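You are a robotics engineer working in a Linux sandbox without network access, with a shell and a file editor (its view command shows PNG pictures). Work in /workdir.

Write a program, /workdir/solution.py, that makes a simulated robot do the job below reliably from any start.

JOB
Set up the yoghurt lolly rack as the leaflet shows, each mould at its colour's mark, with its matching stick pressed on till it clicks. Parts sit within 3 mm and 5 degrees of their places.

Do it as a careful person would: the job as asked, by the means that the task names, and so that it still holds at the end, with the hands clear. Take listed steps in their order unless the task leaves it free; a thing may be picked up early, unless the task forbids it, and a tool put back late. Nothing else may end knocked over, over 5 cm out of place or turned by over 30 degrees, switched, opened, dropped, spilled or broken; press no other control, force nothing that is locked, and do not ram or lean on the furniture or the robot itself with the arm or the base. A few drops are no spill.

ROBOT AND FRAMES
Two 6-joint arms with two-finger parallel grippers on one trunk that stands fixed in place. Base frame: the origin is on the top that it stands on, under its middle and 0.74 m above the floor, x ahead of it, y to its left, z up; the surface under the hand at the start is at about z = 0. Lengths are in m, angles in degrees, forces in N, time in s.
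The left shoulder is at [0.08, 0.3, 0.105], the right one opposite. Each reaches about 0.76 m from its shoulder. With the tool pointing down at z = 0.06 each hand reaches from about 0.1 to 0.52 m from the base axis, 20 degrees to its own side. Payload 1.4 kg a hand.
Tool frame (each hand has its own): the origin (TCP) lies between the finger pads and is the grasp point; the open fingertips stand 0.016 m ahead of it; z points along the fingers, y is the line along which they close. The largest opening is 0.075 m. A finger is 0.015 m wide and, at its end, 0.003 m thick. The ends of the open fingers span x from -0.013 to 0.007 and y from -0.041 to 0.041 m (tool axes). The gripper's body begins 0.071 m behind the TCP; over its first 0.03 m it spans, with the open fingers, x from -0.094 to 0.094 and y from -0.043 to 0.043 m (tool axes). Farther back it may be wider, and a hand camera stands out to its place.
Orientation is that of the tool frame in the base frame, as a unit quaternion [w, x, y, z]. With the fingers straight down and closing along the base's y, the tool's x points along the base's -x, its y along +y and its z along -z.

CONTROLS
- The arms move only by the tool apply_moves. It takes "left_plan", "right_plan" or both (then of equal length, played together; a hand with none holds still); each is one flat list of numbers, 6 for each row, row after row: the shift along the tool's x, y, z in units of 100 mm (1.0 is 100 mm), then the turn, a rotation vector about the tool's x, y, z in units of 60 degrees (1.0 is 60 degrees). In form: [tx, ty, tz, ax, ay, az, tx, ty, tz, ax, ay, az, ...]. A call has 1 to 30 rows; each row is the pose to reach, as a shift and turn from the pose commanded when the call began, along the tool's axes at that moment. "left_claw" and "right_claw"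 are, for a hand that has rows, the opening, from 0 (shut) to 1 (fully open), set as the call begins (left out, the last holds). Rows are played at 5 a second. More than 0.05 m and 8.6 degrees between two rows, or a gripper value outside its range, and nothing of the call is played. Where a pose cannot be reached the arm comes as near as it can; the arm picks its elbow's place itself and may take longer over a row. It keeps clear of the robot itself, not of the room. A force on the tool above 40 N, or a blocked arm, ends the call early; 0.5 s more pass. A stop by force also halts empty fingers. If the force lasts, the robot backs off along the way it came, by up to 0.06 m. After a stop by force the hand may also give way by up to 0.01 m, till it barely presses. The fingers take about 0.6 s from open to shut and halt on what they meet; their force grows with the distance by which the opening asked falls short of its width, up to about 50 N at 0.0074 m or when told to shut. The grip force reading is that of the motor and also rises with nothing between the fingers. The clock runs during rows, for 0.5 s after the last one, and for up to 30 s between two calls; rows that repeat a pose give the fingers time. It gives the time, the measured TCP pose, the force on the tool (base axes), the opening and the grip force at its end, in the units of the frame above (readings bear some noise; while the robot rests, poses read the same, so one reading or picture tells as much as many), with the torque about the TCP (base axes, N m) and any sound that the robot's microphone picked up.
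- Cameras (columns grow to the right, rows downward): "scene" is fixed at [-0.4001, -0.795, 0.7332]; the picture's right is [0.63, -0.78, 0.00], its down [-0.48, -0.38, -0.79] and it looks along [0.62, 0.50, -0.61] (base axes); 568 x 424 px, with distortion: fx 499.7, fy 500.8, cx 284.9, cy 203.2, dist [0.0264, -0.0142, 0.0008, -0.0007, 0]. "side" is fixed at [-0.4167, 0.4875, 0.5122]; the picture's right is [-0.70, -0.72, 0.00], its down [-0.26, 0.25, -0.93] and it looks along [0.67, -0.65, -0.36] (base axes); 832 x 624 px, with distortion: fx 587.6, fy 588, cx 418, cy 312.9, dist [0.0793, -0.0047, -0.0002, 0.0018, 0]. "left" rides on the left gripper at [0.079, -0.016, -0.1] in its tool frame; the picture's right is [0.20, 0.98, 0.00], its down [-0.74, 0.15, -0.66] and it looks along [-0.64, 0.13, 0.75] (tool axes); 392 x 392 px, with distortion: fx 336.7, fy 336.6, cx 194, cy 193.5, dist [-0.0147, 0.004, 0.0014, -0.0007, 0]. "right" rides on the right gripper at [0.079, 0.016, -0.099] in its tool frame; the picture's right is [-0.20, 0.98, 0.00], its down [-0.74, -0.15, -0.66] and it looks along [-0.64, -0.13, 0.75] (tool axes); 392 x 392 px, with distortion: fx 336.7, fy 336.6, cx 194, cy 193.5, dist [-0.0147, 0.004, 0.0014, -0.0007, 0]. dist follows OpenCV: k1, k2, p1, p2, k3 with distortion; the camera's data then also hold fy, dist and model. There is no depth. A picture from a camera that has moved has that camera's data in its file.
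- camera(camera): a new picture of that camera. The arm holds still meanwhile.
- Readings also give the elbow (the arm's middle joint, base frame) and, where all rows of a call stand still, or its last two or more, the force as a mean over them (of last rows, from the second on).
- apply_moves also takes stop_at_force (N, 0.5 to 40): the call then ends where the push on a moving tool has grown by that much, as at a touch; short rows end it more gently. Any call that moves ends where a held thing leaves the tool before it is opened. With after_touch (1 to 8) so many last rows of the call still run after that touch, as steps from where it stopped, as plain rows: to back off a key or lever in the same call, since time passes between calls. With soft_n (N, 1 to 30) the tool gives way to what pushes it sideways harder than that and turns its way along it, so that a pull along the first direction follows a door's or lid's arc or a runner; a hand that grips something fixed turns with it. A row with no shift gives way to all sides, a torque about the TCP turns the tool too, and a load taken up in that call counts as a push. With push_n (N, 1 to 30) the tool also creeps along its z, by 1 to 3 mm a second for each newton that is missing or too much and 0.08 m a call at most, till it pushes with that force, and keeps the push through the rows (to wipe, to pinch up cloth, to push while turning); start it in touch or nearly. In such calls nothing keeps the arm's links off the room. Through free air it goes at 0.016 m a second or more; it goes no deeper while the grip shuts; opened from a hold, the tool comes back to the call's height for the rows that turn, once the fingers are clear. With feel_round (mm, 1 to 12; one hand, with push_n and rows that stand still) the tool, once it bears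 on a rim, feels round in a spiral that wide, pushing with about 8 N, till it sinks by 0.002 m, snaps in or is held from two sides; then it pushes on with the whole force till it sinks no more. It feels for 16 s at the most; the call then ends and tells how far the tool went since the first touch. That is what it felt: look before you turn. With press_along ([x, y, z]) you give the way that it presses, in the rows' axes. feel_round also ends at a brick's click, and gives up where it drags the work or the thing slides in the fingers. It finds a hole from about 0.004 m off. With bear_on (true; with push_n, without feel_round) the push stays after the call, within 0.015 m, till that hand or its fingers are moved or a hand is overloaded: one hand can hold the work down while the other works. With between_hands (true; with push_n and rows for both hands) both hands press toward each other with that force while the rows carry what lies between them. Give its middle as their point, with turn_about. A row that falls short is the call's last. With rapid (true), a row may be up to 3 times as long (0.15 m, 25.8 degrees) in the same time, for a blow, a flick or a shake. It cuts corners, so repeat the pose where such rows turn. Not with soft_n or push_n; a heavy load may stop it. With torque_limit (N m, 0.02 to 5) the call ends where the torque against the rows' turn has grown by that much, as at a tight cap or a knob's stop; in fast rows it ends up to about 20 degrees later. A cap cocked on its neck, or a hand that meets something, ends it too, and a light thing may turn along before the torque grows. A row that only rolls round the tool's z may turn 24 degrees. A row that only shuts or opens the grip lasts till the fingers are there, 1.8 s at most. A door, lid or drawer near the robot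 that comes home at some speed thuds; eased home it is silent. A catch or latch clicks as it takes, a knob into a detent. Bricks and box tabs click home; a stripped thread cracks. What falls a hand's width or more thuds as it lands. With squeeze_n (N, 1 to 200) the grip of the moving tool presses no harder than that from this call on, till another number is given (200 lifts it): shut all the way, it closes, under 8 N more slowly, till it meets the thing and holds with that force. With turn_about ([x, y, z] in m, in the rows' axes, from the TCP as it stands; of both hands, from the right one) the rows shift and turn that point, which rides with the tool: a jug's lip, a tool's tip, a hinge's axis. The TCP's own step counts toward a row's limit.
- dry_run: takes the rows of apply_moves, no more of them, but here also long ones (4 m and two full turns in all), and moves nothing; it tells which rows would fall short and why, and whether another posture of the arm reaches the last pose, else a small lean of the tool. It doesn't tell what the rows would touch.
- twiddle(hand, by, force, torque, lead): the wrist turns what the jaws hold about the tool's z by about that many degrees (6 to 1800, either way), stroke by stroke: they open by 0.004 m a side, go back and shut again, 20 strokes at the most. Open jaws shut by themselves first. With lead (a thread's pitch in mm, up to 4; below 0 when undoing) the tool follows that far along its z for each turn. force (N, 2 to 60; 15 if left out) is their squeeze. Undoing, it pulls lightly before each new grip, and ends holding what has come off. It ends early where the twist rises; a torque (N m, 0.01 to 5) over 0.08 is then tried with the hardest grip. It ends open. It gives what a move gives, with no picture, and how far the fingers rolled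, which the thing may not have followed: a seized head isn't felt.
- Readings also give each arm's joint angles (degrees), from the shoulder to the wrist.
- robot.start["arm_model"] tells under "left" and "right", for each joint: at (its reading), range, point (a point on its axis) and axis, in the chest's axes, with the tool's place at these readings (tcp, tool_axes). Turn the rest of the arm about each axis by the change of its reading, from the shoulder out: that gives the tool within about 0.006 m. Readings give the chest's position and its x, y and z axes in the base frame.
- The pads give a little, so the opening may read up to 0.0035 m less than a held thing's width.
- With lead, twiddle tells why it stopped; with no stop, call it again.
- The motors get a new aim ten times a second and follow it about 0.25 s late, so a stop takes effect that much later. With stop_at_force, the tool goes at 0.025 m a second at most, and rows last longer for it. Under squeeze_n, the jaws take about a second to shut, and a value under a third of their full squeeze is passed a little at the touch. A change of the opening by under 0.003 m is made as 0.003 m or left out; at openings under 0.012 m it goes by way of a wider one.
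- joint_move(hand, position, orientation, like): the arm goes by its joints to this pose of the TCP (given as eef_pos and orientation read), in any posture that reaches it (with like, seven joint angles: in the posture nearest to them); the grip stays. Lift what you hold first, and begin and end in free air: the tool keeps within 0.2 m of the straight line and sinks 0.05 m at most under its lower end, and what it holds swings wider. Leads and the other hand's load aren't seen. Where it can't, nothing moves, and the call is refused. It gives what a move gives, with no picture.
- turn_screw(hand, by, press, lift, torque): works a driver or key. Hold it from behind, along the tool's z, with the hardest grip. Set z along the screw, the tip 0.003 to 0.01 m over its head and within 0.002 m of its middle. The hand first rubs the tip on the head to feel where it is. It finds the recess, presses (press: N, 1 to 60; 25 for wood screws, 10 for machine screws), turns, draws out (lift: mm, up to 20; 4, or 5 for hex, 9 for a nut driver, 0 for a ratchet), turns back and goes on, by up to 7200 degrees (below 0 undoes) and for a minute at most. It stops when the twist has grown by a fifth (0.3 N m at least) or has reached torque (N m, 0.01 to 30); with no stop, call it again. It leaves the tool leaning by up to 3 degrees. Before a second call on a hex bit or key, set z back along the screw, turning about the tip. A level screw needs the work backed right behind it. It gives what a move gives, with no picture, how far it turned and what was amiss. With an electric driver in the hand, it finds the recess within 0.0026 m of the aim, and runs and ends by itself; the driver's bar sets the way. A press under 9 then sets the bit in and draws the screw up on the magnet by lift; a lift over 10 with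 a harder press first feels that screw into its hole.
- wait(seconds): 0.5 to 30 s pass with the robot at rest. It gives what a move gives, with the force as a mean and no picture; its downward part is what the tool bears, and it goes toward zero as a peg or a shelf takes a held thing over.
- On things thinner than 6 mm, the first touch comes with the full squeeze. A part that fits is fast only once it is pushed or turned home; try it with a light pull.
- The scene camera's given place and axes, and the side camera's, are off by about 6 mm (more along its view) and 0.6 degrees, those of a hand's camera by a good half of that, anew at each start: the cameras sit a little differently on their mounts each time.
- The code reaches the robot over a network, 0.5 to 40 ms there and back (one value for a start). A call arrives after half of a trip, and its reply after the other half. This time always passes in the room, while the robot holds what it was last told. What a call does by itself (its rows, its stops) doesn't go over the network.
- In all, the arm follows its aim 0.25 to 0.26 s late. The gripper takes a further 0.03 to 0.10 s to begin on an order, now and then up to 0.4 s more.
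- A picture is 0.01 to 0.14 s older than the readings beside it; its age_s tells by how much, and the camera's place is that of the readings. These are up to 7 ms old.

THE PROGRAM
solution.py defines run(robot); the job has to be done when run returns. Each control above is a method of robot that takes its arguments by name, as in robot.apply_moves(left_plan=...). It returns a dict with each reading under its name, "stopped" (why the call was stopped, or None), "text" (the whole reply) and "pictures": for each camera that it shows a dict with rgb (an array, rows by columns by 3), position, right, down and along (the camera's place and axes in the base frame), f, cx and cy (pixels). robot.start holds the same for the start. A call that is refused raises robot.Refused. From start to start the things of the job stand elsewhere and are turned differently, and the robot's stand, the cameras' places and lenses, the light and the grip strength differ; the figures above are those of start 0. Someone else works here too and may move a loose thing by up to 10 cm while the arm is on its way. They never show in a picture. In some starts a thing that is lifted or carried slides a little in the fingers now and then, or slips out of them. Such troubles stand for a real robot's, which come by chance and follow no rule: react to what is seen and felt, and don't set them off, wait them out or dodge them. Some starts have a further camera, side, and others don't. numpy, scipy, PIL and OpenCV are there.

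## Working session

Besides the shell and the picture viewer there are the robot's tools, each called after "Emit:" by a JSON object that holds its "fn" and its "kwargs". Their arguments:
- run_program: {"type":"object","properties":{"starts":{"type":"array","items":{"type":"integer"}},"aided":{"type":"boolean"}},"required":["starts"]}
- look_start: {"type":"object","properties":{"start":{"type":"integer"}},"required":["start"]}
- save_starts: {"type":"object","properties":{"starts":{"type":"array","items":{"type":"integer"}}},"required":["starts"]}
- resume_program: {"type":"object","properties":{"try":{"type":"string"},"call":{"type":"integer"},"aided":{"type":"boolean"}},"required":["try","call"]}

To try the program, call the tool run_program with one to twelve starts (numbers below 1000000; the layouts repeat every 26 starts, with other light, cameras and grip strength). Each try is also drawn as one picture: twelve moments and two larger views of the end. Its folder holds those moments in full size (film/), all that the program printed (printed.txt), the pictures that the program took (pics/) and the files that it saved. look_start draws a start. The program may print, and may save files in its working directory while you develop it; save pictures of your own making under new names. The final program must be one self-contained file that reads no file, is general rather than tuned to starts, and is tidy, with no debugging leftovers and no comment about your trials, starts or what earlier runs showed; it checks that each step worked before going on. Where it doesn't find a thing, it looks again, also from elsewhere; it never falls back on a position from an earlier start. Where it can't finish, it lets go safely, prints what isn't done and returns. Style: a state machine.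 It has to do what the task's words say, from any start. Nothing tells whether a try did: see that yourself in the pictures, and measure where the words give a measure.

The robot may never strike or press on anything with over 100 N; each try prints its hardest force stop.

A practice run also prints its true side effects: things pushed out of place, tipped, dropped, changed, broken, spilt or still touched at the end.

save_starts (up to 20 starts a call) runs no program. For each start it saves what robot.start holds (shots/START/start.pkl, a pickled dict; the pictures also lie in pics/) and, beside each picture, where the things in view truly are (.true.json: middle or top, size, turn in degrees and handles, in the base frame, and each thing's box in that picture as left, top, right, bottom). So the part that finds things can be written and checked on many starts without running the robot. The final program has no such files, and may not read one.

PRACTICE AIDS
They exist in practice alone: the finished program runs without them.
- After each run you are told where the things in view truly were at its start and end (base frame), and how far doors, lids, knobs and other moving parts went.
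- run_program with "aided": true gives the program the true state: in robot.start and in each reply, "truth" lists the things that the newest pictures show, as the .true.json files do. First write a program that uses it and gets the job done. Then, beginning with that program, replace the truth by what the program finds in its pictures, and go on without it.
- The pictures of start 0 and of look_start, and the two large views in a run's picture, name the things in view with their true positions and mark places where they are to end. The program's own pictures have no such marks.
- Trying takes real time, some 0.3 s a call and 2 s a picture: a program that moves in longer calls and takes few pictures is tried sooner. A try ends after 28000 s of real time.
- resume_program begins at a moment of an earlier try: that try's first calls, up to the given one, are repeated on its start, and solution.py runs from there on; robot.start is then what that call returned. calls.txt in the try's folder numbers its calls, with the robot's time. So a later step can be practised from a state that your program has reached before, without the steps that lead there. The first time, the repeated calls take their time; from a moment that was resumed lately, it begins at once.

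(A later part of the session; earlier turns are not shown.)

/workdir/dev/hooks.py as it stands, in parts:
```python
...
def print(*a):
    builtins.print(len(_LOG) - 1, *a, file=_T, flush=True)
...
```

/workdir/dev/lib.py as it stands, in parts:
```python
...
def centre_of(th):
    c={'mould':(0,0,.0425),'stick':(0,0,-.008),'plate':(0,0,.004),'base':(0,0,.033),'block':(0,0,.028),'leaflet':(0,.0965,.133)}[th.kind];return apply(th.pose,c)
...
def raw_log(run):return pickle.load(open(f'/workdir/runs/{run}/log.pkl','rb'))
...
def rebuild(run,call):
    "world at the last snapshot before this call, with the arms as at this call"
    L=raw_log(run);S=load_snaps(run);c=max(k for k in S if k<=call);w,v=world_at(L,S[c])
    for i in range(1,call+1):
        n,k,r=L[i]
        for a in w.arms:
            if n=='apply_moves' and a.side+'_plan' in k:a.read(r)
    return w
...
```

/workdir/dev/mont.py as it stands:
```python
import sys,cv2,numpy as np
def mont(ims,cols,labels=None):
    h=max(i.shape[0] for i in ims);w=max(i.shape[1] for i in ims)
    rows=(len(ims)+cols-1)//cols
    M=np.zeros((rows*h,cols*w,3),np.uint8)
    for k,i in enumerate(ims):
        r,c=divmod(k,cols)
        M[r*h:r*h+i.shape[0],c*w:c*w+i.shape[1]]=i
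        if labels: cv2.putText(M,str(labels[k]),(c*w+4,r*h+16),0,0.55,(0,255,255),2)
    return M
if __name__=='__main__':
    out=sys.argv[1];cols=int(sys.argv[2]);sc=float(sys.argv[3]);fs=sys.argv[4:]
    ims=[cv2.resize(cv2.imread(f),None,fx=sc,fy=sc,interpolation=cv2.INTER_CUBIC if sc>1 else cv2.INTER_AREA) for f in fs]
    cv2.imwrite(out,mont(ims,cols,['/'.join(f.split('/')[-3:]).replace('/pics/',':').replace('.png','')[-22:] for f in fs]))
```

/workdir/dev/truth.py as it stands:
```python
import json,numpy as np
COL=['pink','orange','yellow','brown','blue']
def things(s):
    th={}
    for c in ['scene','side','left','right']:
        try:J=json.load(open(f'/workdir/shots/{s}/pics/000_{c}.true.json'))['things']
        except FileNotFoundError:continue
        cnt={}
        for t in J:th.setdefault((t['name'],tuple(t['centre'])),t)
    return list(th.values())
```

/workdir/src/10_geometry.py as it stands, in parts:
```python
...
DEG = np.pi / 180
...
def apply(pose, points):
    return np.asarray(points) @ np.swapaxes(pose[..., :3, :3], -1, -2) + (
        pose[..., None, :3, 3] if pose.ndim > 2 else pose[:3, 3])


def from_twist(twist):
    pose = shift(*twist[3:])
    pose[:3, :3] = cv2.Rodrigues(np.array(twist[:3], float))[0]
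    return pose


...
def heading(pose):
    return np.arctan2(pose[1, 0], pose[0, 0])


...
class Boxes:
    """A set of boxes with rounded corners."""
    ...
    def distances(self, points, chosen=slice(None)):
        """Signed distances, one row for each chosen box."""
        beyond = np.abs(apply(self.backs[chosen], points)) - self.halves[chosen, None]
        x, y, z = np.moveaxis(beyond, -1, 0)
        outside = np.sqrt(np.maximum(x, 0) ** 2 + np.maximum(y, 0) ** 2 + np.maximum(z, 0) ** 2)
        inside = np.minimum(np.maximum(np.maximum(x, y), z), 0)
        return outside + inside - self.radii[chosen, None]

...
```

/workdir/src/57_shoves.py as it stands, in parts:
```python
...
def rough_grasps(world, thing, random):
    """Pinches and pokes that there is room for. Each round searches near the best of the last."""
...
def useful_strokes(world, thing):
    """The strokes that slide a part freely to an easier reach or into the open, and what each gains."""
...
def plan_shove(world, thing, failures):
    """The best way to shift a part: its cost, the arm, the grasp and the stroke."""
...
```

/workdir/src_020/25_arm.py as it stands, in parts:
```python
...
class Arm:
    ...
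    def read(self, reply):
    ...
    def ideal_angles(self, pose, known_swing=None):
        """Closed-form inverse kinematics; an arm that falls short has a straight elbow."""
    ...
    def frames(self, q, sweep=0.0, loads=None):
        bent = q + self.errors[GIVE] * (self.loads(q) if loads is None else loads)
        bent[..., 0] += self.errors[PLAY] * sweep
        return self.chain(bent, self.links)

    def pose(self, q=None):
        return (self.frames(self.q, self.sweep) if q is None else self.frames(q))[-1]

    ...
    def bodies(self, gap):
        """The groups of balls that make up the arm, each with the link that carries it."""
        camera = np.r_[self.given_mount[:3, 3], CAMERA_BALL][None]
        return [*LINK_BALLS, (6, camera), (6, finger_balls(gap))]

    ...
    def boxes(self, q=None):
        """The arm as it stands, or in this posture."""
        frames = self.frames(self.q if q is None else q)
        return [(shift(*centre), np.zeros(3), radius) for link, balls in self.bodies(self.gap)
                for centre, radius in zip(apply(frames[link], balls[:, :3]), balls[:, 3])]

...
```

```bash
cd /workdir && cat > tmp/d1.py <<'EOF'
exec(open('/workdir/dev/lib.py').read())
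def near(run,name,tname,c0,c1):
    L=raw_log(run);w=rebuild(run,c0);a=w.arms[1];th=[t for t in w.things if t.name==name][0];B=Boxes(th.boxes());last=None
    print(run,name,'believed',centre_of(th),'tilt %.0f'%(np.arccos(th.pose[2,2])/DEG))
    for c in range(c0+1,c1):
        n,k,r=L[c]
        T=[t for t in r.get('truth',[]) if t['name']==tname]
        if n=='camera' and T:
            t=min(T,key=lambda t:np.linalg.norm(np.array(t['centre'])-centre_of(th)));print('   ',c,'truth',t['centre'],t['yaw'],t['tilt'])
        if n!='apply_moves' or 'right_plan' not in k:continue
        rows=np.array(k['right_plan']).reshape(-1,6);qs=[a.ideal_angles(a.reading@from_twist(np.r_[x[3:]*60*DEG,x[:3]/10])) for x in rows];a.read(r);qs=np.array(qs+[a.q]);fr=a.frames(qs);best=[]
        for j,(link,b) in enumerate(a.bodies(a.gap)):
            P=apply(fr[link],b[:,:3]);d=B.distances(P.reshape(-1,3)).min(0).reshape(len(qs),-1)-b[:,3];i,m=np.unravel_index(d.argmin(),d.shape);best.append((round(d.min()*1000),'body',j,'ball',(b[m]*1000).round().tolist(),'row',int(i),len(qs)))
        if min(best)[0]<14:print(c,min(best),r['right_contact_force'])
near('021_start13','plate','slotted plate',51,97)
near('021_start11','orange stick','lolly stick',26,46)
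near('021_start37','orange stick','lolly stick',30,108)
EOF
python tmp/d1.py | cut -c1-150
```

```text
021_start13 plate believed [ 0.482 -0.136  0.018] tilt 0
    54 truth [0.49, -0.131, 0.018] -45.0 0
    56 truth [0.49, -0.131, 0.018] -45.0 0
    65 truth [0.49, -0.131, 0.018] -45.0 0
    68 truth [0.49, -0.131, 0.018] -45.0 0
    70 truth [0.49, -0.131, 0.018] -45.0 0
74 (4, 'body', 5, 'ball', [5.0, 8.0, -4.0, 3.0], 'row', 5, 6) [2.5, -0.2, -0.2]
75 (5, 'body', 5, 'ball', [5.0, 16.0, -10.0, 4.0], 'row', 2, 3) [-1.7, -0.1, -1.0]
76 (5, 'body', 5, 'ball', [6.0, 14.0, 7.0, 2.0], 'row', 1, 6) [0.3, 0.3, 0.8]
    79 truth [0.484, -0.133, 0.018] -48.0 0
    82 truth [0.484, -0.133, 0.018] -48.0 0
83 (10, 'body', 5, 'ball', [4.0, 16.0, 14.0, 2.0], 'row', 4, 5) [2.7, -0.5, 0.8]
    84 truth [0.484, -0.133, 0.018] -48.0 0
85 (9, 'body', 5, 'ball', [4.0, 16.0, 14.0, 2.0], 'row', 0, 4) [2.3, -0.2, 1.4]
86 (10, 'body', 5, 'ball', [6.0, 17.0, 7.0, 2.0], 'row', 0, 3) [-2.5, -0.9, 0.5]
87 (7, 'body', 5, 'ball', [6.0, 17.0, 7.0, 2.0], 'row', 2, 3) [1.4, -0.7, 0.7]
88 (8, 'body', 5, 'ball', [6.0, 17.0, 7.0, 2.0], 'row', 2, 3) [1.5, 0.6, -0.2]
89 (8, 'body', 5, 'ball', [6.0, 17.0, 7.0, 2.0], 'row', 0, 4) [-1.5, -0.8, 0.1]
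90 (7, 'body', 5, 'ball', [6.0, 7.0, 1.0, 3.0], 'row', 2, 3) [2.3, 0.2, 1.0]
91 (7, 'body', 5, 'ball', [6.0, 7.0, 1.0, 3.0], 'row', 0, 6) [-2.3, -0.2, -0.1]
92 (13, 'body', 5, 'ball', [5.0, 18.0, -4.0, 3.0], 'row', 2, 3) [2.2, 0.1, 0.3]
    96 truth [0.473, -0.12, 0.018] -47.0 0
021_start11 orange stick believed [ 0.507 -0.453  0.054] tilt 8
    29 truth [0.507, -0.456, 0.053] -60.0 9
    31 truth [0.507, -0.456, 0.053] -60.0 9
    43 truth [0.576, -0.378, 0.055] -45.0 0
    45 truth [0.576, -0.378, 0.055] -45.0 0
021_start37 orange stick believed [ 0.507 -0.454  0.053] tilt 8
    33 truth [0.507, -0.456, 0.053] -60.0 9
    35 truth [0.507, -0.456, 0.053] -60.0 9
42 (12, 'body', 4, 'ball', [80.0, 16.0, -100.0, 24.0], 'row', 5, 6) [3.1, -1.4, -0.5]
43 (12, 'body', 4, 'ball', [80.0, 16.0, -100.0, 24.0], 'row', 0, 3) [-0.8, 0.5, 0.2]
44 (6, 'body', 4, 'ball', [80.0, 16.0, -100.0, 24.0], 'row', 3, 6) [0.7, -1.7, -0.8]
45 (10, 'body', 4, 'ball', [80.0, 16.0, -100.0, 24.0], 'row', 0, 7) [0.2, -0.8, -1.2]
    47 truth [0.507, -0.456, 0.053] -60.0 9
    49 truth [0.507, -0.456, 0.053] -60.0 9
    52 truth [0.507, -0.456, 0.053] -60.0 9
    54 truth [0.507, -0.456, 0.053] -60.0 9
60 (10, 'body', 4, 'ball', [80.0, 16.0, -100.0, 24.0], 'row', 7, 11) [0.6, 2.9, 3.1]
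61 (13, 'body', 4, 'ball', [80.0, 16.0, -100.0, 24.0], 'row', 2, 3) [-0.9, 0.0, 0.7]
62 (9, 'body', 4, 'ball', [80.0, 16.0, -100.0, 24.0], 'row', 5, 6) [0.8, -1.4, 1.0]
63 (12, 'body', 4, 'ball', [80.0, 16.0, -100.0, 24.0], 'row', 0, 7) [-0.2, -0.5, -0.2]
    65 truth [0.507, -0.456, 0.053] -60.0 9
    68 truth [0.507, -0.456, 0.053] -60.0 9
    70 truth [0.507, -0.456, 0.053] -60.0 9
75 (7, 'body', 4, 'ball', [80.0, 16.0, -100.0, 24.0], 'row', 6, 11) [2.3, -1.3, 3.5]
76 (8, 'body', 4, 'ball', [80.0, 16.0, -100.0, 24.0], 'row', 2, 3) [-1.9, 0.7, -0.1]
77 (2, 'body', 4, 'ball', [80.0, 16.0, -100.0, 24.0], 'row', 3, 6) [-2.5, 3.3, -1.4]
78 (9, 'body', 4, 'ball', [80.0, 16.0, -100.0, 24.0], 'row', 0, 7) [1.7, -1.4, 0.7]
    80 truth [0.444, -0.481, 0.014] 1.0 74
    83 truth [0.444, -0.481, 0.014] 1.0 74
84 (10, 'body', 4, 'ball', [80.0, 16.0, -100.0, 24.0], 'row', 4, 5) [2.4, -1.4, 0.1]
    85 truth [0.444, -0.481, 0.014] 1.0 74
86 (12, 'body', 4, 'ball', [80.0, 16.0, -100.0, 24.0], 'row', 0, 5) [-2.1, 1.6, 0.1]
90 (5, 'body', 4, 'ball', [80.0, 16.0, -100.0, 24.0], 'row', 5, 8) [2.7, 0.2, 2.7]
91 (5, 'body', 4, 'ball', [80.0, 16.0, -100.0, 24.0], 'row', 2, 3) [-0.4, 1.5, 0.8]
92 (-1, 'body', 4, 'ball', [80.0, 16.0, -100.0, 24.0], 'row', 2, 6) [0.7, -1.3, 0.4]
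93 (9, 'body', 4, 'ball', [80.0, 16.0, -100.0, 24.0], 'row', 0, 7) [-2.8, 1.9, -0.9]
    95 truth [0.444, -0.481, 0.014] 1.0 74
    98 truth [0.444, -0.481, 0.014] 1.0 74
    100 truth [0.444, -0.481, 0.014] 1.0 74
101 (13, 'body', 4, 'ball', [80.0, 16.0, -100.0, 24.0], 'row', 4, 5) [-1.3, 0.9, -0.6]
102 (13, 'body', 4, 'ball', [80.0, 16.0, -100.0, 24.0], 'row', 0, 3) [0.1, -0.4, -0.1]
103 (12, 'body', 4, 'ball', [80.0, 16.0, -100.0, 24.0], 'row', 2, 3) [0.4, -1.2, -0.2]
106 (11, 'body', 4, 'ball', [80.0, 16.0, -100.0, 24.0], 'row', 2, 11) [1.2, -1.2, 1.3]
```

```bash
cd /workdir && cat > tmp/d2.py <<'EOF'
exec(open('/workdir/dev/lib.py').read())
for run,c in(('021_start63',26),('021_start11',26),('021_start37',30)):
    w=rebuild(run,c);th=w.sticks[2];print(run,centre_of(th),'%.0f %.0f'%(heading(th.pose)/DEG,np.arccos(th.pose[2,2])/DEG),'block',w.block.pose[:3,3],heading(w.block.pose)/DEG,w.arms[1].offsets/DEG)
    for gone in (0,1):
        if gone:
            for t in w.sticks[:2]:t.place=None
        G=rough_grasps(w,th,np.random.default_rng(0));print('  ',len(G),(G['width']>0).sum(),np.sort(G['cost'][G['width']>0])[:3],len(list(useful_strokes(w,th))),plan_shove(w,th,[])[0])
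EOF
python tmp/d2.py
```

```text
021_start63 [ 0.7   -0.506  0.014] -59 90 block [ 0.607 -0.408  0.   ] 135.17784088388277 [-0.276 -0.723 -0.928  0.377 -0.903  0.7  ]
   908 0 [] 38 inf
   934 0 [] 38 inf
021_start11 [ 0.7   -0.504  0.016] -59 91 block [ 0.608 -0.406 -0.   ] 135.2714297167863 [-0.145 -0.702 -1.173  0.431 -1.104  1.751]
   1015 1 [6.] 38 8.495440447153065
   923 22 [5.481 5.629 5.708] 38 6.962928963251224
021_start37 [ 0.7   -0.506  0.015] -59 90 block [ 0.607 -0.407  0.   ] 135.24293006931597 [-0.454 -0.5   -0.861  0.424 -1.041  0.675]
   1013 0 [] 37 9.073566661672093
   997 0 [] 37 9.073566661672093
```

```bash
cd /workdir && ls && wc src/*.py && cat b.sh && cat build.py && cat src/57_shoves.py
```

```text
b.sh
build.py
dev
feas.sh
pics
runs
shots
solution.py
src
src_010
src_014
src_016
src_018
src_020
src_pre19
src_pre20
start0
tmp
tr.sh
   147    688   4978 src/10_geometry.py
   103    681   4722 src/20_parts.py
   199   1364  10450 src/25_arm.py
   342   2132  18011 src/30_vision.py
   325   1925  16796 src/40_world.py
   311   1912  16563 src/45_search.py
   175   1188   9294 src/50_paths.py
   249   1726  14495 src/55_grasps.py
    95    713   5519 src/57_shoves.py
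   174    938   8493 src/60_motion.py
   484   2831  25196 src/70_job.py
  2604  16098 134517 total
cd /workdir && python build.py dev/snap.py dev/hooks.py && python dev/lint.py
import glob,sys
parts=sorted(glob.glob('/workdir/src/*.py'))+sys.argv[1:]
open('/workdir/solution.py','w').write(''.join(open(p).read() for p in parts))


# --------------------------------------------------------------------------
# A part that no grasp can take where it lies is dragged or pushed a little way.
# --------------------------------------------------------------------------

FINGERTIP = 12 * MM  # along the tool's z
PAD = np.array([(x, 0, z) for x in (-6, -1, 4) for z in (13, 9, 5, 1)]) * MM
STROKES = np.array([apply(turn(Z, angle * DEG), (length * MM, 0, 0))
                    for angle in range(0, 360, 10) for length in (25, 45, 70)])


def middle_of(thing):
    return apply(thing.pose, BALLS[thing.kind][:, :3]).mean(0)


def poses_near(world, thing, arm, random, count=15000):
    """Poses of the tool that the arm has room for, with the fingertips near a part."""
    outward = np.arctan2(*(middle_of(thing) - arm.foot[:3, 3])[1::-1])
    yaws, leans, rolls = random.uniform((-50, 0, -180), (50, 80, 180), (count, 3)).T * DEG
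    tools = (shift(*random.normal(middle_of(thing), (0.025, 0.025, 0.008), (count, 3)).T) @ turn(Z, outward + yaws)
             @ turn(Y, np.pi - leans) @ turn(Z, rolls) @ shift(z=-FINGERTIP))
    q, possible = arm.angles(tools, 1)
    return tools[possible][Space(world, arm, 0, but=[thing], alone=True).clearance(q[possible]) > 2 * MM]


def grasps_from(poses, widths, costs):
    choice = np.zeros(len(poses), GRASP)
    choice["pose"], choice["width"], choice["cost"], choice["skew"] = poses, widths, costs, shift()
    return choice


def pinches(kind, poses):
    """Grasps near these poses in a part's axes; the more of the pads it covers, the cheaper."""
    ends = [apply(poses, PAD + (0, y, 0)).reshape(-1, 3) for y in (-OPEN / 2, OPEN / 2)]
    enter, leave = Boxes(BOXES[kind]).crossings(*ends, -1 * MM).reshape(2, -1, len(poses), len(PAD))
    met = (enter < leave) & (enter < 1) & (leave > 0)
    enter, leave = enter.min(0, where=met, initial=1), leave.max(0, where=met, initial=0)
    first, last = enter.min(1), leave.max(1)
    bite = np.mean(met.any(0) & (leave - enter > (last - first - 12 * MM / OPEN)[:, None]), 1)
    skew = np.arccos(np.abs(poses[:, :3, Y]).max(1))
    choice = grasps_from(poses @ shift(y=(first + last - 1) * OPEN / 2), np.ceil((last - first) * 15) * OPEN / 15,
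                         skew / (15 * DEG) + 6 * (1 - bite))
    return choice[(bite > 0.4) & (first > 0) & (last < 1)]


def pokes(kind, poses):
    """Grasps of nothing, for those of these poses that have the fingertips close beside a part."""
    distances = Boxes(BOXES[kind]).distances((poses @ shift(z=FINGERTIP))[:, :3, 3]).min(0)
    return grasps_from(poses, 0, 3)[(distances > 5 * MM) & (distances < 16 * MM)]


def rough_grasps(world, thing, random):
    """Pinches and pokes that there is room for. Each round searches near the best of the last."""
    poses = inverse(thing.pose) @ np.vstack([poses_near(world, thing, arm, random) for arm in world.arms])
    found = np.zeros(0, GRASP)
    for _ in range(4 if len(poses) else 0):
        x, y, z, *offsets = (random.normal(size=(5000, 6)) * spread((4, 4, 7), 6)).T
        tried = np.resize(poses, (len(x), 4, 4)) @ shift(*offsets) @ turn(X, x) @ turn(Y, y) @ turn(Z, z)
        choice = np.r_[pinches(thing.kind, tried), pokes(thing.kind, tried[:1500])]
        planner = Planner(world, thing, choice=choice)
        found = np.r_[found, choice[np.isfinite(planner.costs(thing.pose, 0 * UP, OPEN_BY, planner.fees)).any(0)]]
        best = found[np.argsort(found["cost"] + 9 * (found["width"] == 0))[:30]]["pose"]
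        poses = np.vstack([np.repeat(best, 8, 0), random.permutation(poses)[:100]])
    return found


def useful_strokes(world, thing):
    """The strokes that slide a part freely to an easier reach or into the open, and what each gains."""
    room, balls = Boxes(world.boxes([thing])), load_of(thing, thing.pose)
    spots = middle_of(thing) + np.vstack([0 * UP, STROKES])
    reach = np.min([np.linalg.norm(spots - arm.foot[:3, 3], axis=1) for arm in world.arms], 0)
    merits = (np.minimum(room.distances(spots).min(0), 0.11) - np.maximum(np.abs(reach - 0.38), 0.1)
              - 0.15 * np.linalg.norm(spots - world.base.pose[:3, 3], axis=1))
    for stroke, gain in zip(STROKES, merits[1:] - merits[0]):
        gaps = [(room.distances(balls[:, :3] + share * stroke) - balls[:, 3]).min() for share in np.linspace(0, 1, 5)]
        if gain > 0 and min(gaps) > min(gaps[0] - 1 * MM, 5 * MM):
            yield stroke, gain


def plan_shove(world, thing, failures):
    """The best way to shift a part: its cost, the arm, the grasp and the stroke."""
    choice = rough_grasps(world, thing, np.random.default_rng(len(failures)))
    planner, part, options = Planner(world, thing, failures, choice), Boxes(thing.boxes()), []
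    tips = (thing.pose @ choice["pose"] @ shift(z=FINGERTIP))[:, :3, 3]
    for stroke, gain in useful_strokes(world, thing) if len(choice) else ():
        way = unit(stroke)
        enter, leave = part.crossings(tips, tips + 20 * MM * way, 0)
        meeting = ((enter < leave) & (enter > 0) & (enter < 1)).any(0)
        off_centre = np.where(meeting, np.abs(cross(middle_of(thing) - tips, way)[:, Z]), np.inf)
        costs = planner.fees + np.where(choice["width"], 0, off_centre / 0.01) - gain / 0.02
        costs[costs > np.sort(costs.min(0))[:150].max()] = np.inf
        costs = planner.costs(thing.pose, stroke, OPEN_BY, costs)
        options.append((planner.costs(shift(*stroke) @ thing.pose, 0 * UP, OPEN_BY, costs), stroke))
    return planner.first_move(options) if options else (np.inf,)
```

```bash
cd /workdir && cat src/70_job.py | head -420
```

```text
# --------------------------------------------------------------------------
# The job.
# --------------------------------------------------------------------------

SQUEEZE = {"plate": 30, "mould": 20, "stick": 200}  # N
GENTLE_SQUEEZE, TOUCH, HARDEST_PUSH = 10, 10, 30  # N
YIELDING = 0.35 * MM  # by how much a stick is let go sideways at each step, for each newton
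MOST_STRAIN = 10 * DEG  # by which a joint is told to press on
EMPTY = 1.5 * MM  # jaws that shut further than this hold nothing
LAST_STRETCH = {"plate": 24 * MM, "mould": 16 * MM, "stick": 30 * MM}  # above the seat
SEATED = 3.5 * MM  # a part that stays higher than this stands on an edge
ON_RIM = 9 * MM  # a stick that is lower than this may touch the rim of its mould
LOOSENING = 5.5 * MM  # so far a stick may be lifted, for its mould then stays in the pocket
CATCHING = 26 * MM  # a stick that is deeper in its mould than this would lift the mould with it
FREE_HEIGHT = {"plate": 0.075, "mould": 0.066, "stick": 0.153}  # above this, a part is out of the rack
LANDMARKS = {"plate": [(-0.17, 0.008), (0, 0.008), (0.17, 0.008)], "mould": [(0, MOULD_HEIGHT)],
             "base": [(-0.15, 0.014), (0, 0.014), (0.15, 0.014)], "stick": [(0, 0.02)]}  # x, z
# How far a part may seem to be off its place: sideways and upward at its landmarks, and by its turn.
LEEWAY = {"plate": (3.5 * MM, SEATED, 2 * DEG), "mould": (10 * MM, SEATED, 7 * DEG), "stick": (12 * MM, 7 * MM, 8 * DEG)}
TRIES_IN_A_ROW, MOST_TRIES, MOST_SETBACKS, MOST_TROUBLES = 3, 12, 6, 50

# Where to feel for a seat, in turn. A mould is tilted about the slot that it has passed.
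SLOT = shift(z=40 * MM)
AROUND = [(0, 0), (0, 1), (0, -1), (1, 0), (-1, 0)]
NUDGES = {
    "plate": [shift(2 * MM * x, 2 * MM * y) for x, y in AROUND] + [turn(Z, 0.6 * DEG), turn(Z, -0.6 * DEG)],
    "mould": [SLOT @ turn(X, 2.2 * DEG * y) @ turn(Y, 3 * DEG * x) @ inverse(SLOT) for x, y in AROUND],
    "stick": [shift(1.5 * MM * x, 1.5 * MM * y) for x, y in AROUND],
}


class Job:
    """A state machine: each state does one step, checks it, and returns the next state."""

    def __init__(self, robot):
        self.robot, self.world = robot, World(robot.start)
        self.driver = Driver(robot, self.world)
        self.steps = ([self.world.plate], self.world.moulds, self.world.sticks)  # the leaflet's order
        self.parts = [thing for step in self.steps for thing in step]
        self.tries = dict.fromkeys(self.parts, 0)
        self.failures = {thing: [] for thing in self.parts}  # the arms and grasps that did not do
        self.thing = self.arm = self.grasp = None  # the part in work, and how it is taken
        self.origin = None  # where it was taken from
        self.stroke = None  # by how much it is to slide, if it is only shoved
        self.planned_grip = None  # how it sat in the hand when its way was planned
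        self.support = self.seat = None  # on what it goes next (None: the room), and where on that
        self.nudges, self.setbacks = [], 0

    def run(self):
        state, troubles = self.survey, 0
        while state:
            try:
                state = state()
            except (Trouble, self.robot.Refused) as trouble:
                print(f"{state.__name__}: {trouble}")
                troubles += 1
                if troubles > MOST_TROUBLES:
                    self.tries, self.setbacks = dict.fromkeys(self.parts, MOST_TRIES), MOST_SETBACKS
                state = self.recover if troubles < MOST_TROUBLES + 6 else self.report

    # Where the parts are.

    def in_place(self, thing):
        if thing.missing:
            return False
        goal, marks = self.world.nearest_goal(thing), [(x, 0, z) for x, z in LANDMARKS[thing.kind]]
        offsets = apply(thing.pose, marks) - apply(goal, marks)
        off = np.hypot(*offsets.T[:2]).max(), np.abs(offsets[:, Z]).max(), difference(goal, thing.pose)[1]
        return np.all(np.less(off, LEEWAY[thing.kind]))

    def caught(self):
        """Whether the part in work is a stick that stands deep in its mould."""
        thing, mould = self.thing, self.world.support_of(self.thing)
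        if thing.kind != "stick" or not mould.fitted:
            return False
        offset = to_twist(inverse(self.world.nearest_goal(thing)) @ thing.pose)
        return thing.clicked or np.all(np.abs(offset) < spread(18, (12, 12, CATCHING / MM)))

    def urgency(self, thing):
        """The part in work goes on for a while; then lying parts, which need more room in the rack."""
        return self.tries[thing] // TRIES_IN_A_ROW, thing is not self.thing, thing.missing or thing.pose[Z, Z] > 0.9

    def plan(self):
        thing = self.thing
        planner = Planner(self.world, thing, self.failures[thing])
        if thing.kind == "stick" and not self.world.support_of(thing).fitted:
            cost, *move = planner.plan_stopover()
        elif thing.kind == "plate" and self.setbacks > 2:
            cost, *move = planner.plan([self.origin])
        else:
            cost, *move = planner.plan(self.world.goals(thing), self.setbacks)
        awkward = not np.isfinite(cost) or difference(move[1]["skew"], shift())[1] > 15 * DEG
        shoving = awkward and thing.colour and not thing.holder and self.tries[thing] > TRIES_IN_A_ROW
        self.stroke = None
        if shoving and not planner.obstructed(self.world.goals(thing)[0]):
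            price, *shove = plan_shove(self.world, thing, self.failures[thing])
            if np.isfinite(price):
                cost, move, self.stroke = price, shove, shove[-1]
        print("plan", round(cost, 1), move[0].side, (move[1]["pose"][:3, 3] / MM).round(), move[1]["pose"][:3, 2].round(1), round(move[1]["width"] / MM), "skew", round(difference(shift(), move[1]["skew"])[1] / DEG), move[2] is None or (move[2] if move[2].ndim == 1 else move[2][:3, 3]).round(2))  # DEV
        if not np.isfinite(cost):
            self.tries[thing] += TRIES_IN_A_ROW - 1
            raise Trouble(f"no way to move the {thing.name}")
        return move

    def aim_at(self, target):
        final = any(difference(goal, target)[0] < 3 * MM for goal in self.world.goals(self.thing))
        self.support = self.world.support_of(self.thing) if final else None
        self.seat = inverse(self.support.pose) @ target if final else target
        self.nudges = list(NUDGES[self.thing.kind])

    def target(self, view):
        """Where the part goes next, as this view shows it."""
        return self.support.seen_in(view) @ self.seat if self.support else self.seat

    def tool_for(self, pose, above=0.0):
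        return shift(z=above) @ pose @ inverse(self.thing.grip)

    # Looking.

    def look(self):
        """Takes a picture with the working hand, and follows up whatever has moved."""
        thing, arm = self.thing, self.arm
        if arm.held and arm.gap < EMPTY:
            raise Trouble(f"the {thing.name} has slipped out of the hand")
        view = self.driver.look(arm)
        finder = Finder(self.world, [view])
        if arm.held and thing.colour and not thing.shown_in(view):
            finder.in_hand(thing)
            print("in hand search", thing.name, thing.shown_in(view))  # DEV
        if arm.held and thing.lost:
            raise Trouble(f"the {thing.name} does not show in the hand")
        if arm.held and self.planned_grip is not None and exceeds(self.planned_grip, thing.grip, 15 * MM, 12 * DEG):
            raise Trouble(f"the {thing.name} has turned in the hand")
        for colour in () if self.world.other(arm).offering else COLOURS:
            finder.small(colour)
        return view

    def height(self):
        """Takes a picture, and tells how far the held part's higher end is above its seat."""
        offset = inverse(self.target(self.look())) @ self.thing.pose
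        print(self.thing.name, "down", (to_twist(offset) / spread(1, 1)).round(1))  # DEV
        return max(apply(offset, (x, 0, 0))[Z] for x, _ in LANDMARKS[self.thing.kind])

    def examine(self, things, arms, most=1):
        """Looks at these things till all of them have been in view; returns the views."""
        points = np.array([apply(thing.pose, (x, 0, z)) for thing in things for x, z in LANDMARKS[thing.kind]])
        needs, views = np.ones(len(points)), []
        while len(views) < most and needs.max() > 0.5:
            view, shown = self.driver.look_at(arms, points, needs, but=things)
            needs *= 1 - shown
            views.append(view)
        return views

    def search(self, things, least, most):
        """Looks round until all these things are found: first where they were, or where their colour shows."""
        world, views = self.world, []
        spots = grid(shift(), (-0.15, 0.85), (-0.95, 0.95), 0.05)
        points = np.c_[spots, np.full(len(spots), 0.03)][world.within_reach(spots, 0.75)]
        needs, hints, used = np.ones(len(points)), [thing.pose[:3, 3] for thing in things if thing.place], []
        for count in range(most):
            for hint in hints:
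                if all(np.linalg.norm(hint - other) > 0.06 for other in used):
                    needs += 100 * np.exp(-np.sum((points - hint)[:, :2] ** 2, 1) / 0.07 ** 2)
                    used.append(hint)
            arms = [world.arms[count % 2]] if count < least else [arm for arm in world.arms if not arm.held]
            view, shown = self.driver.look_at(arms, points, needs * world.promise(points))
            needs *= 1 - 0.85 * shown
            views.append(view)
            if count >= max(least / 2 - 1, 1):
                finder = Finder(world, views)
                finder.everything(thorough=len(things) == 1 or count > 2 * least)
                hints = [patch.view.on_level(patch.centre, 0.03) for thing in things
                         if thing.missing and thing.colour and world.leaflet.place
                         for patch in finder.patches(thing.colour)[:2]]
            if count + 1 >= least and not any(thing.missing for thing in things):
                return True
        return False

    def find(self, thing):
        if thing.missing and not self.search([thing], 0, 14):
            self.tries[self.thing] += TRIES_IN_A_ROW - 1
            raise Trouble(f"the {thing.name} is not to be found")

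    def check_base(self):
        base = self.world.base
        self.find(base)
        views = self.examine([base], [arm for arm in self.world.arms if not arm.held] + [self.arm] * bool(self.arm), 3)
        Finder(self.world, views).recount()
        if not any(map(base.shown_in, views)):
            base.misses = SURELY_GONE
            self.find(base)

    # States.

    def survey(self):
        world = self.world
        for arm in world.arms:
            self.driver.look(arm)
        for arm in world.arms:
            self.driver.follow(arm, [arm.q, HOME])
        self.search(world.things, 10, 30)
        return self.choose

    def choose(self):
        """Picks the next part."""
        world = self.world
        if not all(thing.place for thing in (world.plate, world.base, world.leaflet)):
            return self.finish
        for step in self.steps:
            waiting = [thing for thing in step if not thing.fitted and self.tries[thing] < MOST_TRIES
                       and (thing is world.plate or world.support_of(thing).fitted)]
            if waiting:
                self.thing, self.setbacks = min(waiting, key=self.urgency), 0
                self.tries[self.thing] += 1
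                return self.locate
        return self.inspect

    def locate(self):
        """Makes sure that the part's place is known, and picks an arm and a grasp."""
        thing = self.thing
        if thing is self.world.plate:
            self.check_base()
        self.find(thing)
        if (thing.kind != "stick" or thing.clicked) and self.in_place(thing):
            thing.fitted = True
            return self.choose
        arm, grasp, _ = self.plan()
        if self.arm not in (None, arm):
            self.driver.park(self.arm)
        self.arm, self.grasp = arm, grasp
        return self.reach

    def reach(self):
        """Brings the open hand before the part, and makes sure that the part is still there."""
        thing, arm, driver = self.thing, self.arm, self.driver
        pose, before = thing.pose, self.grasp["pose"] @ self.grasp["skew"] @ shift(z=-APPROACH)

        def check():
            self.look()
            if thing.lost or exceeds(pose, thing.pose, 15 * MM, 12 * DEG):
                raise Trouble(f"the {thing.name} is not where it was")

        driver.grip(arm, self.grasp["width"] + OPEN_BY)
        driver.go(arm, driver.space(arm, alone=True).hover(pose @ before, 0.07))
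        check()
        driver.go(arm, arm.angles(thing.pose @ before, 3)[0])
        check()
        return self.take if self.stroke is None else self.shove

    def close_in(self):
        """Goes the last stretch to the grasp; returns the part's pose."""
        thing, arm, driver = self.thing, self.arm, self.driver
        pose = thing.seen_in(driver.latest[arm])
        tool = pose @ self.grasp["pose"] @ self.grasp["skew"]
        driver.settle(arm, tool @ shift(z=-APPROACH / 2), 1.2 * MM)
        driver.slide(arm, tool, stop_at_force=TOUCH)
        if difference(arm.pose(), tool)[0] > 6 * MM:
            raise Trouble(f"the hand met something on its way to the {thing.name}")
        return pose

    def shove(self):
        """Slides a part to a better place, where it is then looked for."""
        thing, arm, driver = self.thing, self.arm, self.driver
        tool = self.close_in() @ self.grasp["pose"]
        driver.grip(arm, 0, GENTLE_SQUEEZE)
        if arm.gap > EMPTY or not self.grasp["width"]:
            driver.slide(arm, shift(*self.stroke) @ tool, stop_at_force=1.5 * TOUCH)
        print("shoved", round(arm.gap / MM, 1), ((arm.pose() - tool)[:3, 3] / MM).round(), arm.force)  # DEV
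        self.world.put(thing, shift(*(arm.pose() - tool)[:2, 3]) @ thing.pose, PUSHED)
        thing.misses = SURELY_GONE
        self.failures[thing].append((arm, self.grasp["pose"]))
        driver.withdraw(arm, self.grasp["width"] + OPEN_BY)
        driver.rise(arm)
        return self.choose

    def take(self):
        """Grips the part, and lifts it or has the other hand let go of it."""
        thing, arm, driver, grasp = self.thing, self.arm, self.driver, self.grasp
        giver, askew = self.world.other(arm), difference(grasp["skew"], shift())[1] > 5 * DEG
        if giver.offering and not thing.shown_in(driver.latest[arm]):
            raise Trouble(f"the {thing.name} does not show in the other hand")
        pose = self.close_in()
        driver.grip(arm, 0, GENTLE_SQUEEZE if askew else SQUEEZE[thing.kind])
        print(thing.name, "taken", (to_twist(inverse(arm.pose()) @ pose @ grasp["pose"] @ grasp["skew"]) / spread(1, 1)).round(1), "gap", round(arm.gap / MM, 1), thing.shown_in(driver.latest[arm]))  # DEV
        least, most = (0, grasp["width"] + 12 * MM) if askew else grasp["width"] + np.array([-5, 4]) * MM
        if not max(least, EMPTY) < arm.gap < most:
            thing.misses = SURELY_GONE
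            raise Trouble(f"the jaws missed the {thing.name}")
        caught, driver.clicked = self.caught(), False
        miss = to_twist(inverse(arm.pose()) @ pose @ grasp["pose"]) * [0, 1, 0, 1, 0, 1]
        self.world.take(thing, arm, grasp, from_twist(miss) @ inverse(grasp["pose"]))
        if giver.offering:
            giver.offering = None
            driver.withdraw(giver, giver.gap + OPEN_BY)
            driver.park(giver)
            return self.carry
        self.origin = pose
        if caught:
            return self.loosen
        if driver.slide(arm, shift(z=lift_of(thing, pose)) @ arm.pose())["stopped"]:
            raise Trouble(f"the {thing.name} did not come up")
        if askew:
            driver.grip(arm, 0, SQUEEZE[thing.kind])
        driver.rise(arm)
        return self.carry

    def carry(self):
        """Brings the part over the place where it is to go next, or holds it out for the other hand."""
        thing, arm, driver, world = self.thing, self.arm, self.driver, self.world
        grip = thing.grip  # DEV
        self.planned_grip = None
        view = self.look()
        print("first look", (to_twist(thing.grip @ inverse(grip)) / spread(1, 1)).round(1), thing.fit and (thing.fit.count, round(thing.fit.share, 2)))  # DEV
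        self.find(world.support_of(thing))
        taker, grasp, target = self.plan()
        self.planned_grip = thing.grip
        if taker is not arm:
            driver.go(arm, arm.angles(self.tool_for(target), 3)[0])
            world.hold_out(thing, self.look())
            self.arm, self.grasp = taker, grasp
            return self.reach
        self.aim_at(target)
        lift = lift_of(thing, target)
        if self.support is world.base:  # the plate hides the base from straight above
            driver.go(arm, driver.space(arm, alone=True).aside(self.tool_for(target, lift + 0.03)))
            if not world.base.shown_in(self.look()) or self.setbacks:
                self.check_base()
        driver.go(arm, driver.space(arm, alone=True).hover(self.tool_for(self.target(view), lift), 0.05))
        driver.go(arm, arm.angles(self.tool_for(self.target(self.look()), lift), 3)[0])
        return self.align

    def align(self):
        """Lines the part up, and lowers it to just above its seat."""
        thing, support = self.thing, self.support
        target = self.target(self.look())
        if support and support is not self.world.base and support.misses >= 2:
            support.misses = SURELY_GONE
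            raise Trouble(f"the {support.name} is not at its place")
        if support and support.kind == "mould" and not self.in_place(support):
            support.fitted = False
            raise Trouble(f"the {support.name} does not sit right")
        lift, last = lift_of(thing, target), LAST_STRETCH[thing.kind]
        self.driver.settle(self.arm, self.tool_for(target, lift))
        if lift > last:
            self.driver.slide(self.arm, self.tool_for(target, last), stop_at_force=TOUCH)
        return self.lower

    def lower(self):
        """Sets the part down; if it stands on an edge, tries a little to the side."""
        thing, arm, driver = self.thing, self.arm, self.driver
        target = self.target(self.look()) @ self.nudges.pop(0)
        above = min(LAST_STRETCH[thing.kind], lift_of(thing, target))
        if exceeds(thing.pose, shift(z=above) @ target, 15 * MM, 12 * DEG):
            raise Trouble(f"the {thing.name} did not go in")
        driver.settle(arm, self.tool_for(target, above), 0.5 * MM)
        if self.support and thing.kind == "stick":
            return self.press
        # Each of these short steps makes up for the joints' friction in the one before.
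        for height in (0.85 * above, 0.7 * above, 0.55 * above, -1 * MM)[0 if self.support else -1:]:
            if driver.slide(arm, self.tool_for(target, height), 4 * MM, stop_at_force=TOUCH)["stopped"]:
                break
        return self.ease if self.support and self.height() > SEATED else self.release

    def ease(self):
        """Lifts a part off the edge that it stands on, for another try."""
        if not self.nudges and self.thing.kind == "plate":
            raise Trouble("the plate does not go onto its posts")
        if not self.nudges:
            return self.release
        self.driver.slide(self.arm, shift(z=7 * MM) @ self.arm.pose())
        return self.lower

    def loosen(self):
        """Raises and straightens a stick that stands in its mould, a little elsewhere at each try."""
        thing, arm = self.thing, self.arm
        self.planned_grip = None
        self.aim_at(self.world.nearest_goal(thing))
        target = self.target(self.look()) @ self.nudges[(self.tries[thing] - 1) // 2 % len(self.nudges)]
        above = (thing.pose - target)[Z, 3]
        self.driver.slide(arm, shift(z=np.clip(ON_RIM - above, 0, LOOSENING)) @ arm.pose())
        self.driver.settle(arm, self.tool_for(target, (thing.pose - target)[Z, 3]), 0.5 * MM)
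        self.seat = self.seat @ inverse(self.target(self.driver.latest[arm])) @ target
        return self.press

    def press(self):
        """Pushes the stick down step by step till it clicks, and lets the mould guide it."""
        thing, arm, driver = self.thing, self.arm, self.driver
        tool, arm.strain = self.tool_for(self.target(driver.latest[arm])), np.zeros(6)
        hardest, aside = TOUCH if thing.clicked else HARDEST_PUSH, np.zeros(2)
        for _ in range(30):
            above = (arm.pose() - tool)[Z, 3]
            print("press", (to_twist(inverse(tool) @ arm.pose()) / spread(1, 1)).round(1), "above", round(above / MM, 1), arm.force, (arm.strain / DEG).round(1), (aside / MM).round(1), driver.clicked)  # DEV
            if driver.clicked or arm.force[Z] > hardest or np.abs(arm.strain).max() > MOST_STRAIN or above < -6 * MM:
                break
            if above < ON_RIM and arm.force[Z] > 3:
                aside = np.clip(aside + YIELDING * arm.force[:2], -3.5 * MM, 3.5 * MM)
            reply = driver.slide(arm, shift(*aside, above - np.clip(above / 3, 2.5 * MM, 8 * MM)) @ tool)
            if reply["stopped"]:
                arm.strain = np.zeros(6)
            if reply["stopped"] or "out of reach" in reply["text"]:
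                break
        driver.relax(arm)
        self.seat = self.seat @ shift(z=0 if driver.clicked else max(above, 0))
        return self.release

    def release(self):
        """Lets go, draws back, and looks where the part has come to rest."""
        thing, arm, driver = self.thing, self.arm, self.driver
        pose = self.support.pose @ self.seat if self.support else self.seat
        pressed = thing.kind == "stick" and self.support
        driver.grip(arm, arm.gap + RELEASE_BY)
        thing.clicked |= bool(pressed and driver.clicked)
        self.world.let_go(thing, pose, PUSHED if pressed and not thing.clicked else JUST_PUT)
        thing.fitted = thing.clicked
        driver.slide(arm, arm.pose() @ shift(z=-APPROACH))
        self.look()
        driver.rise(arm)
        self.look()
```

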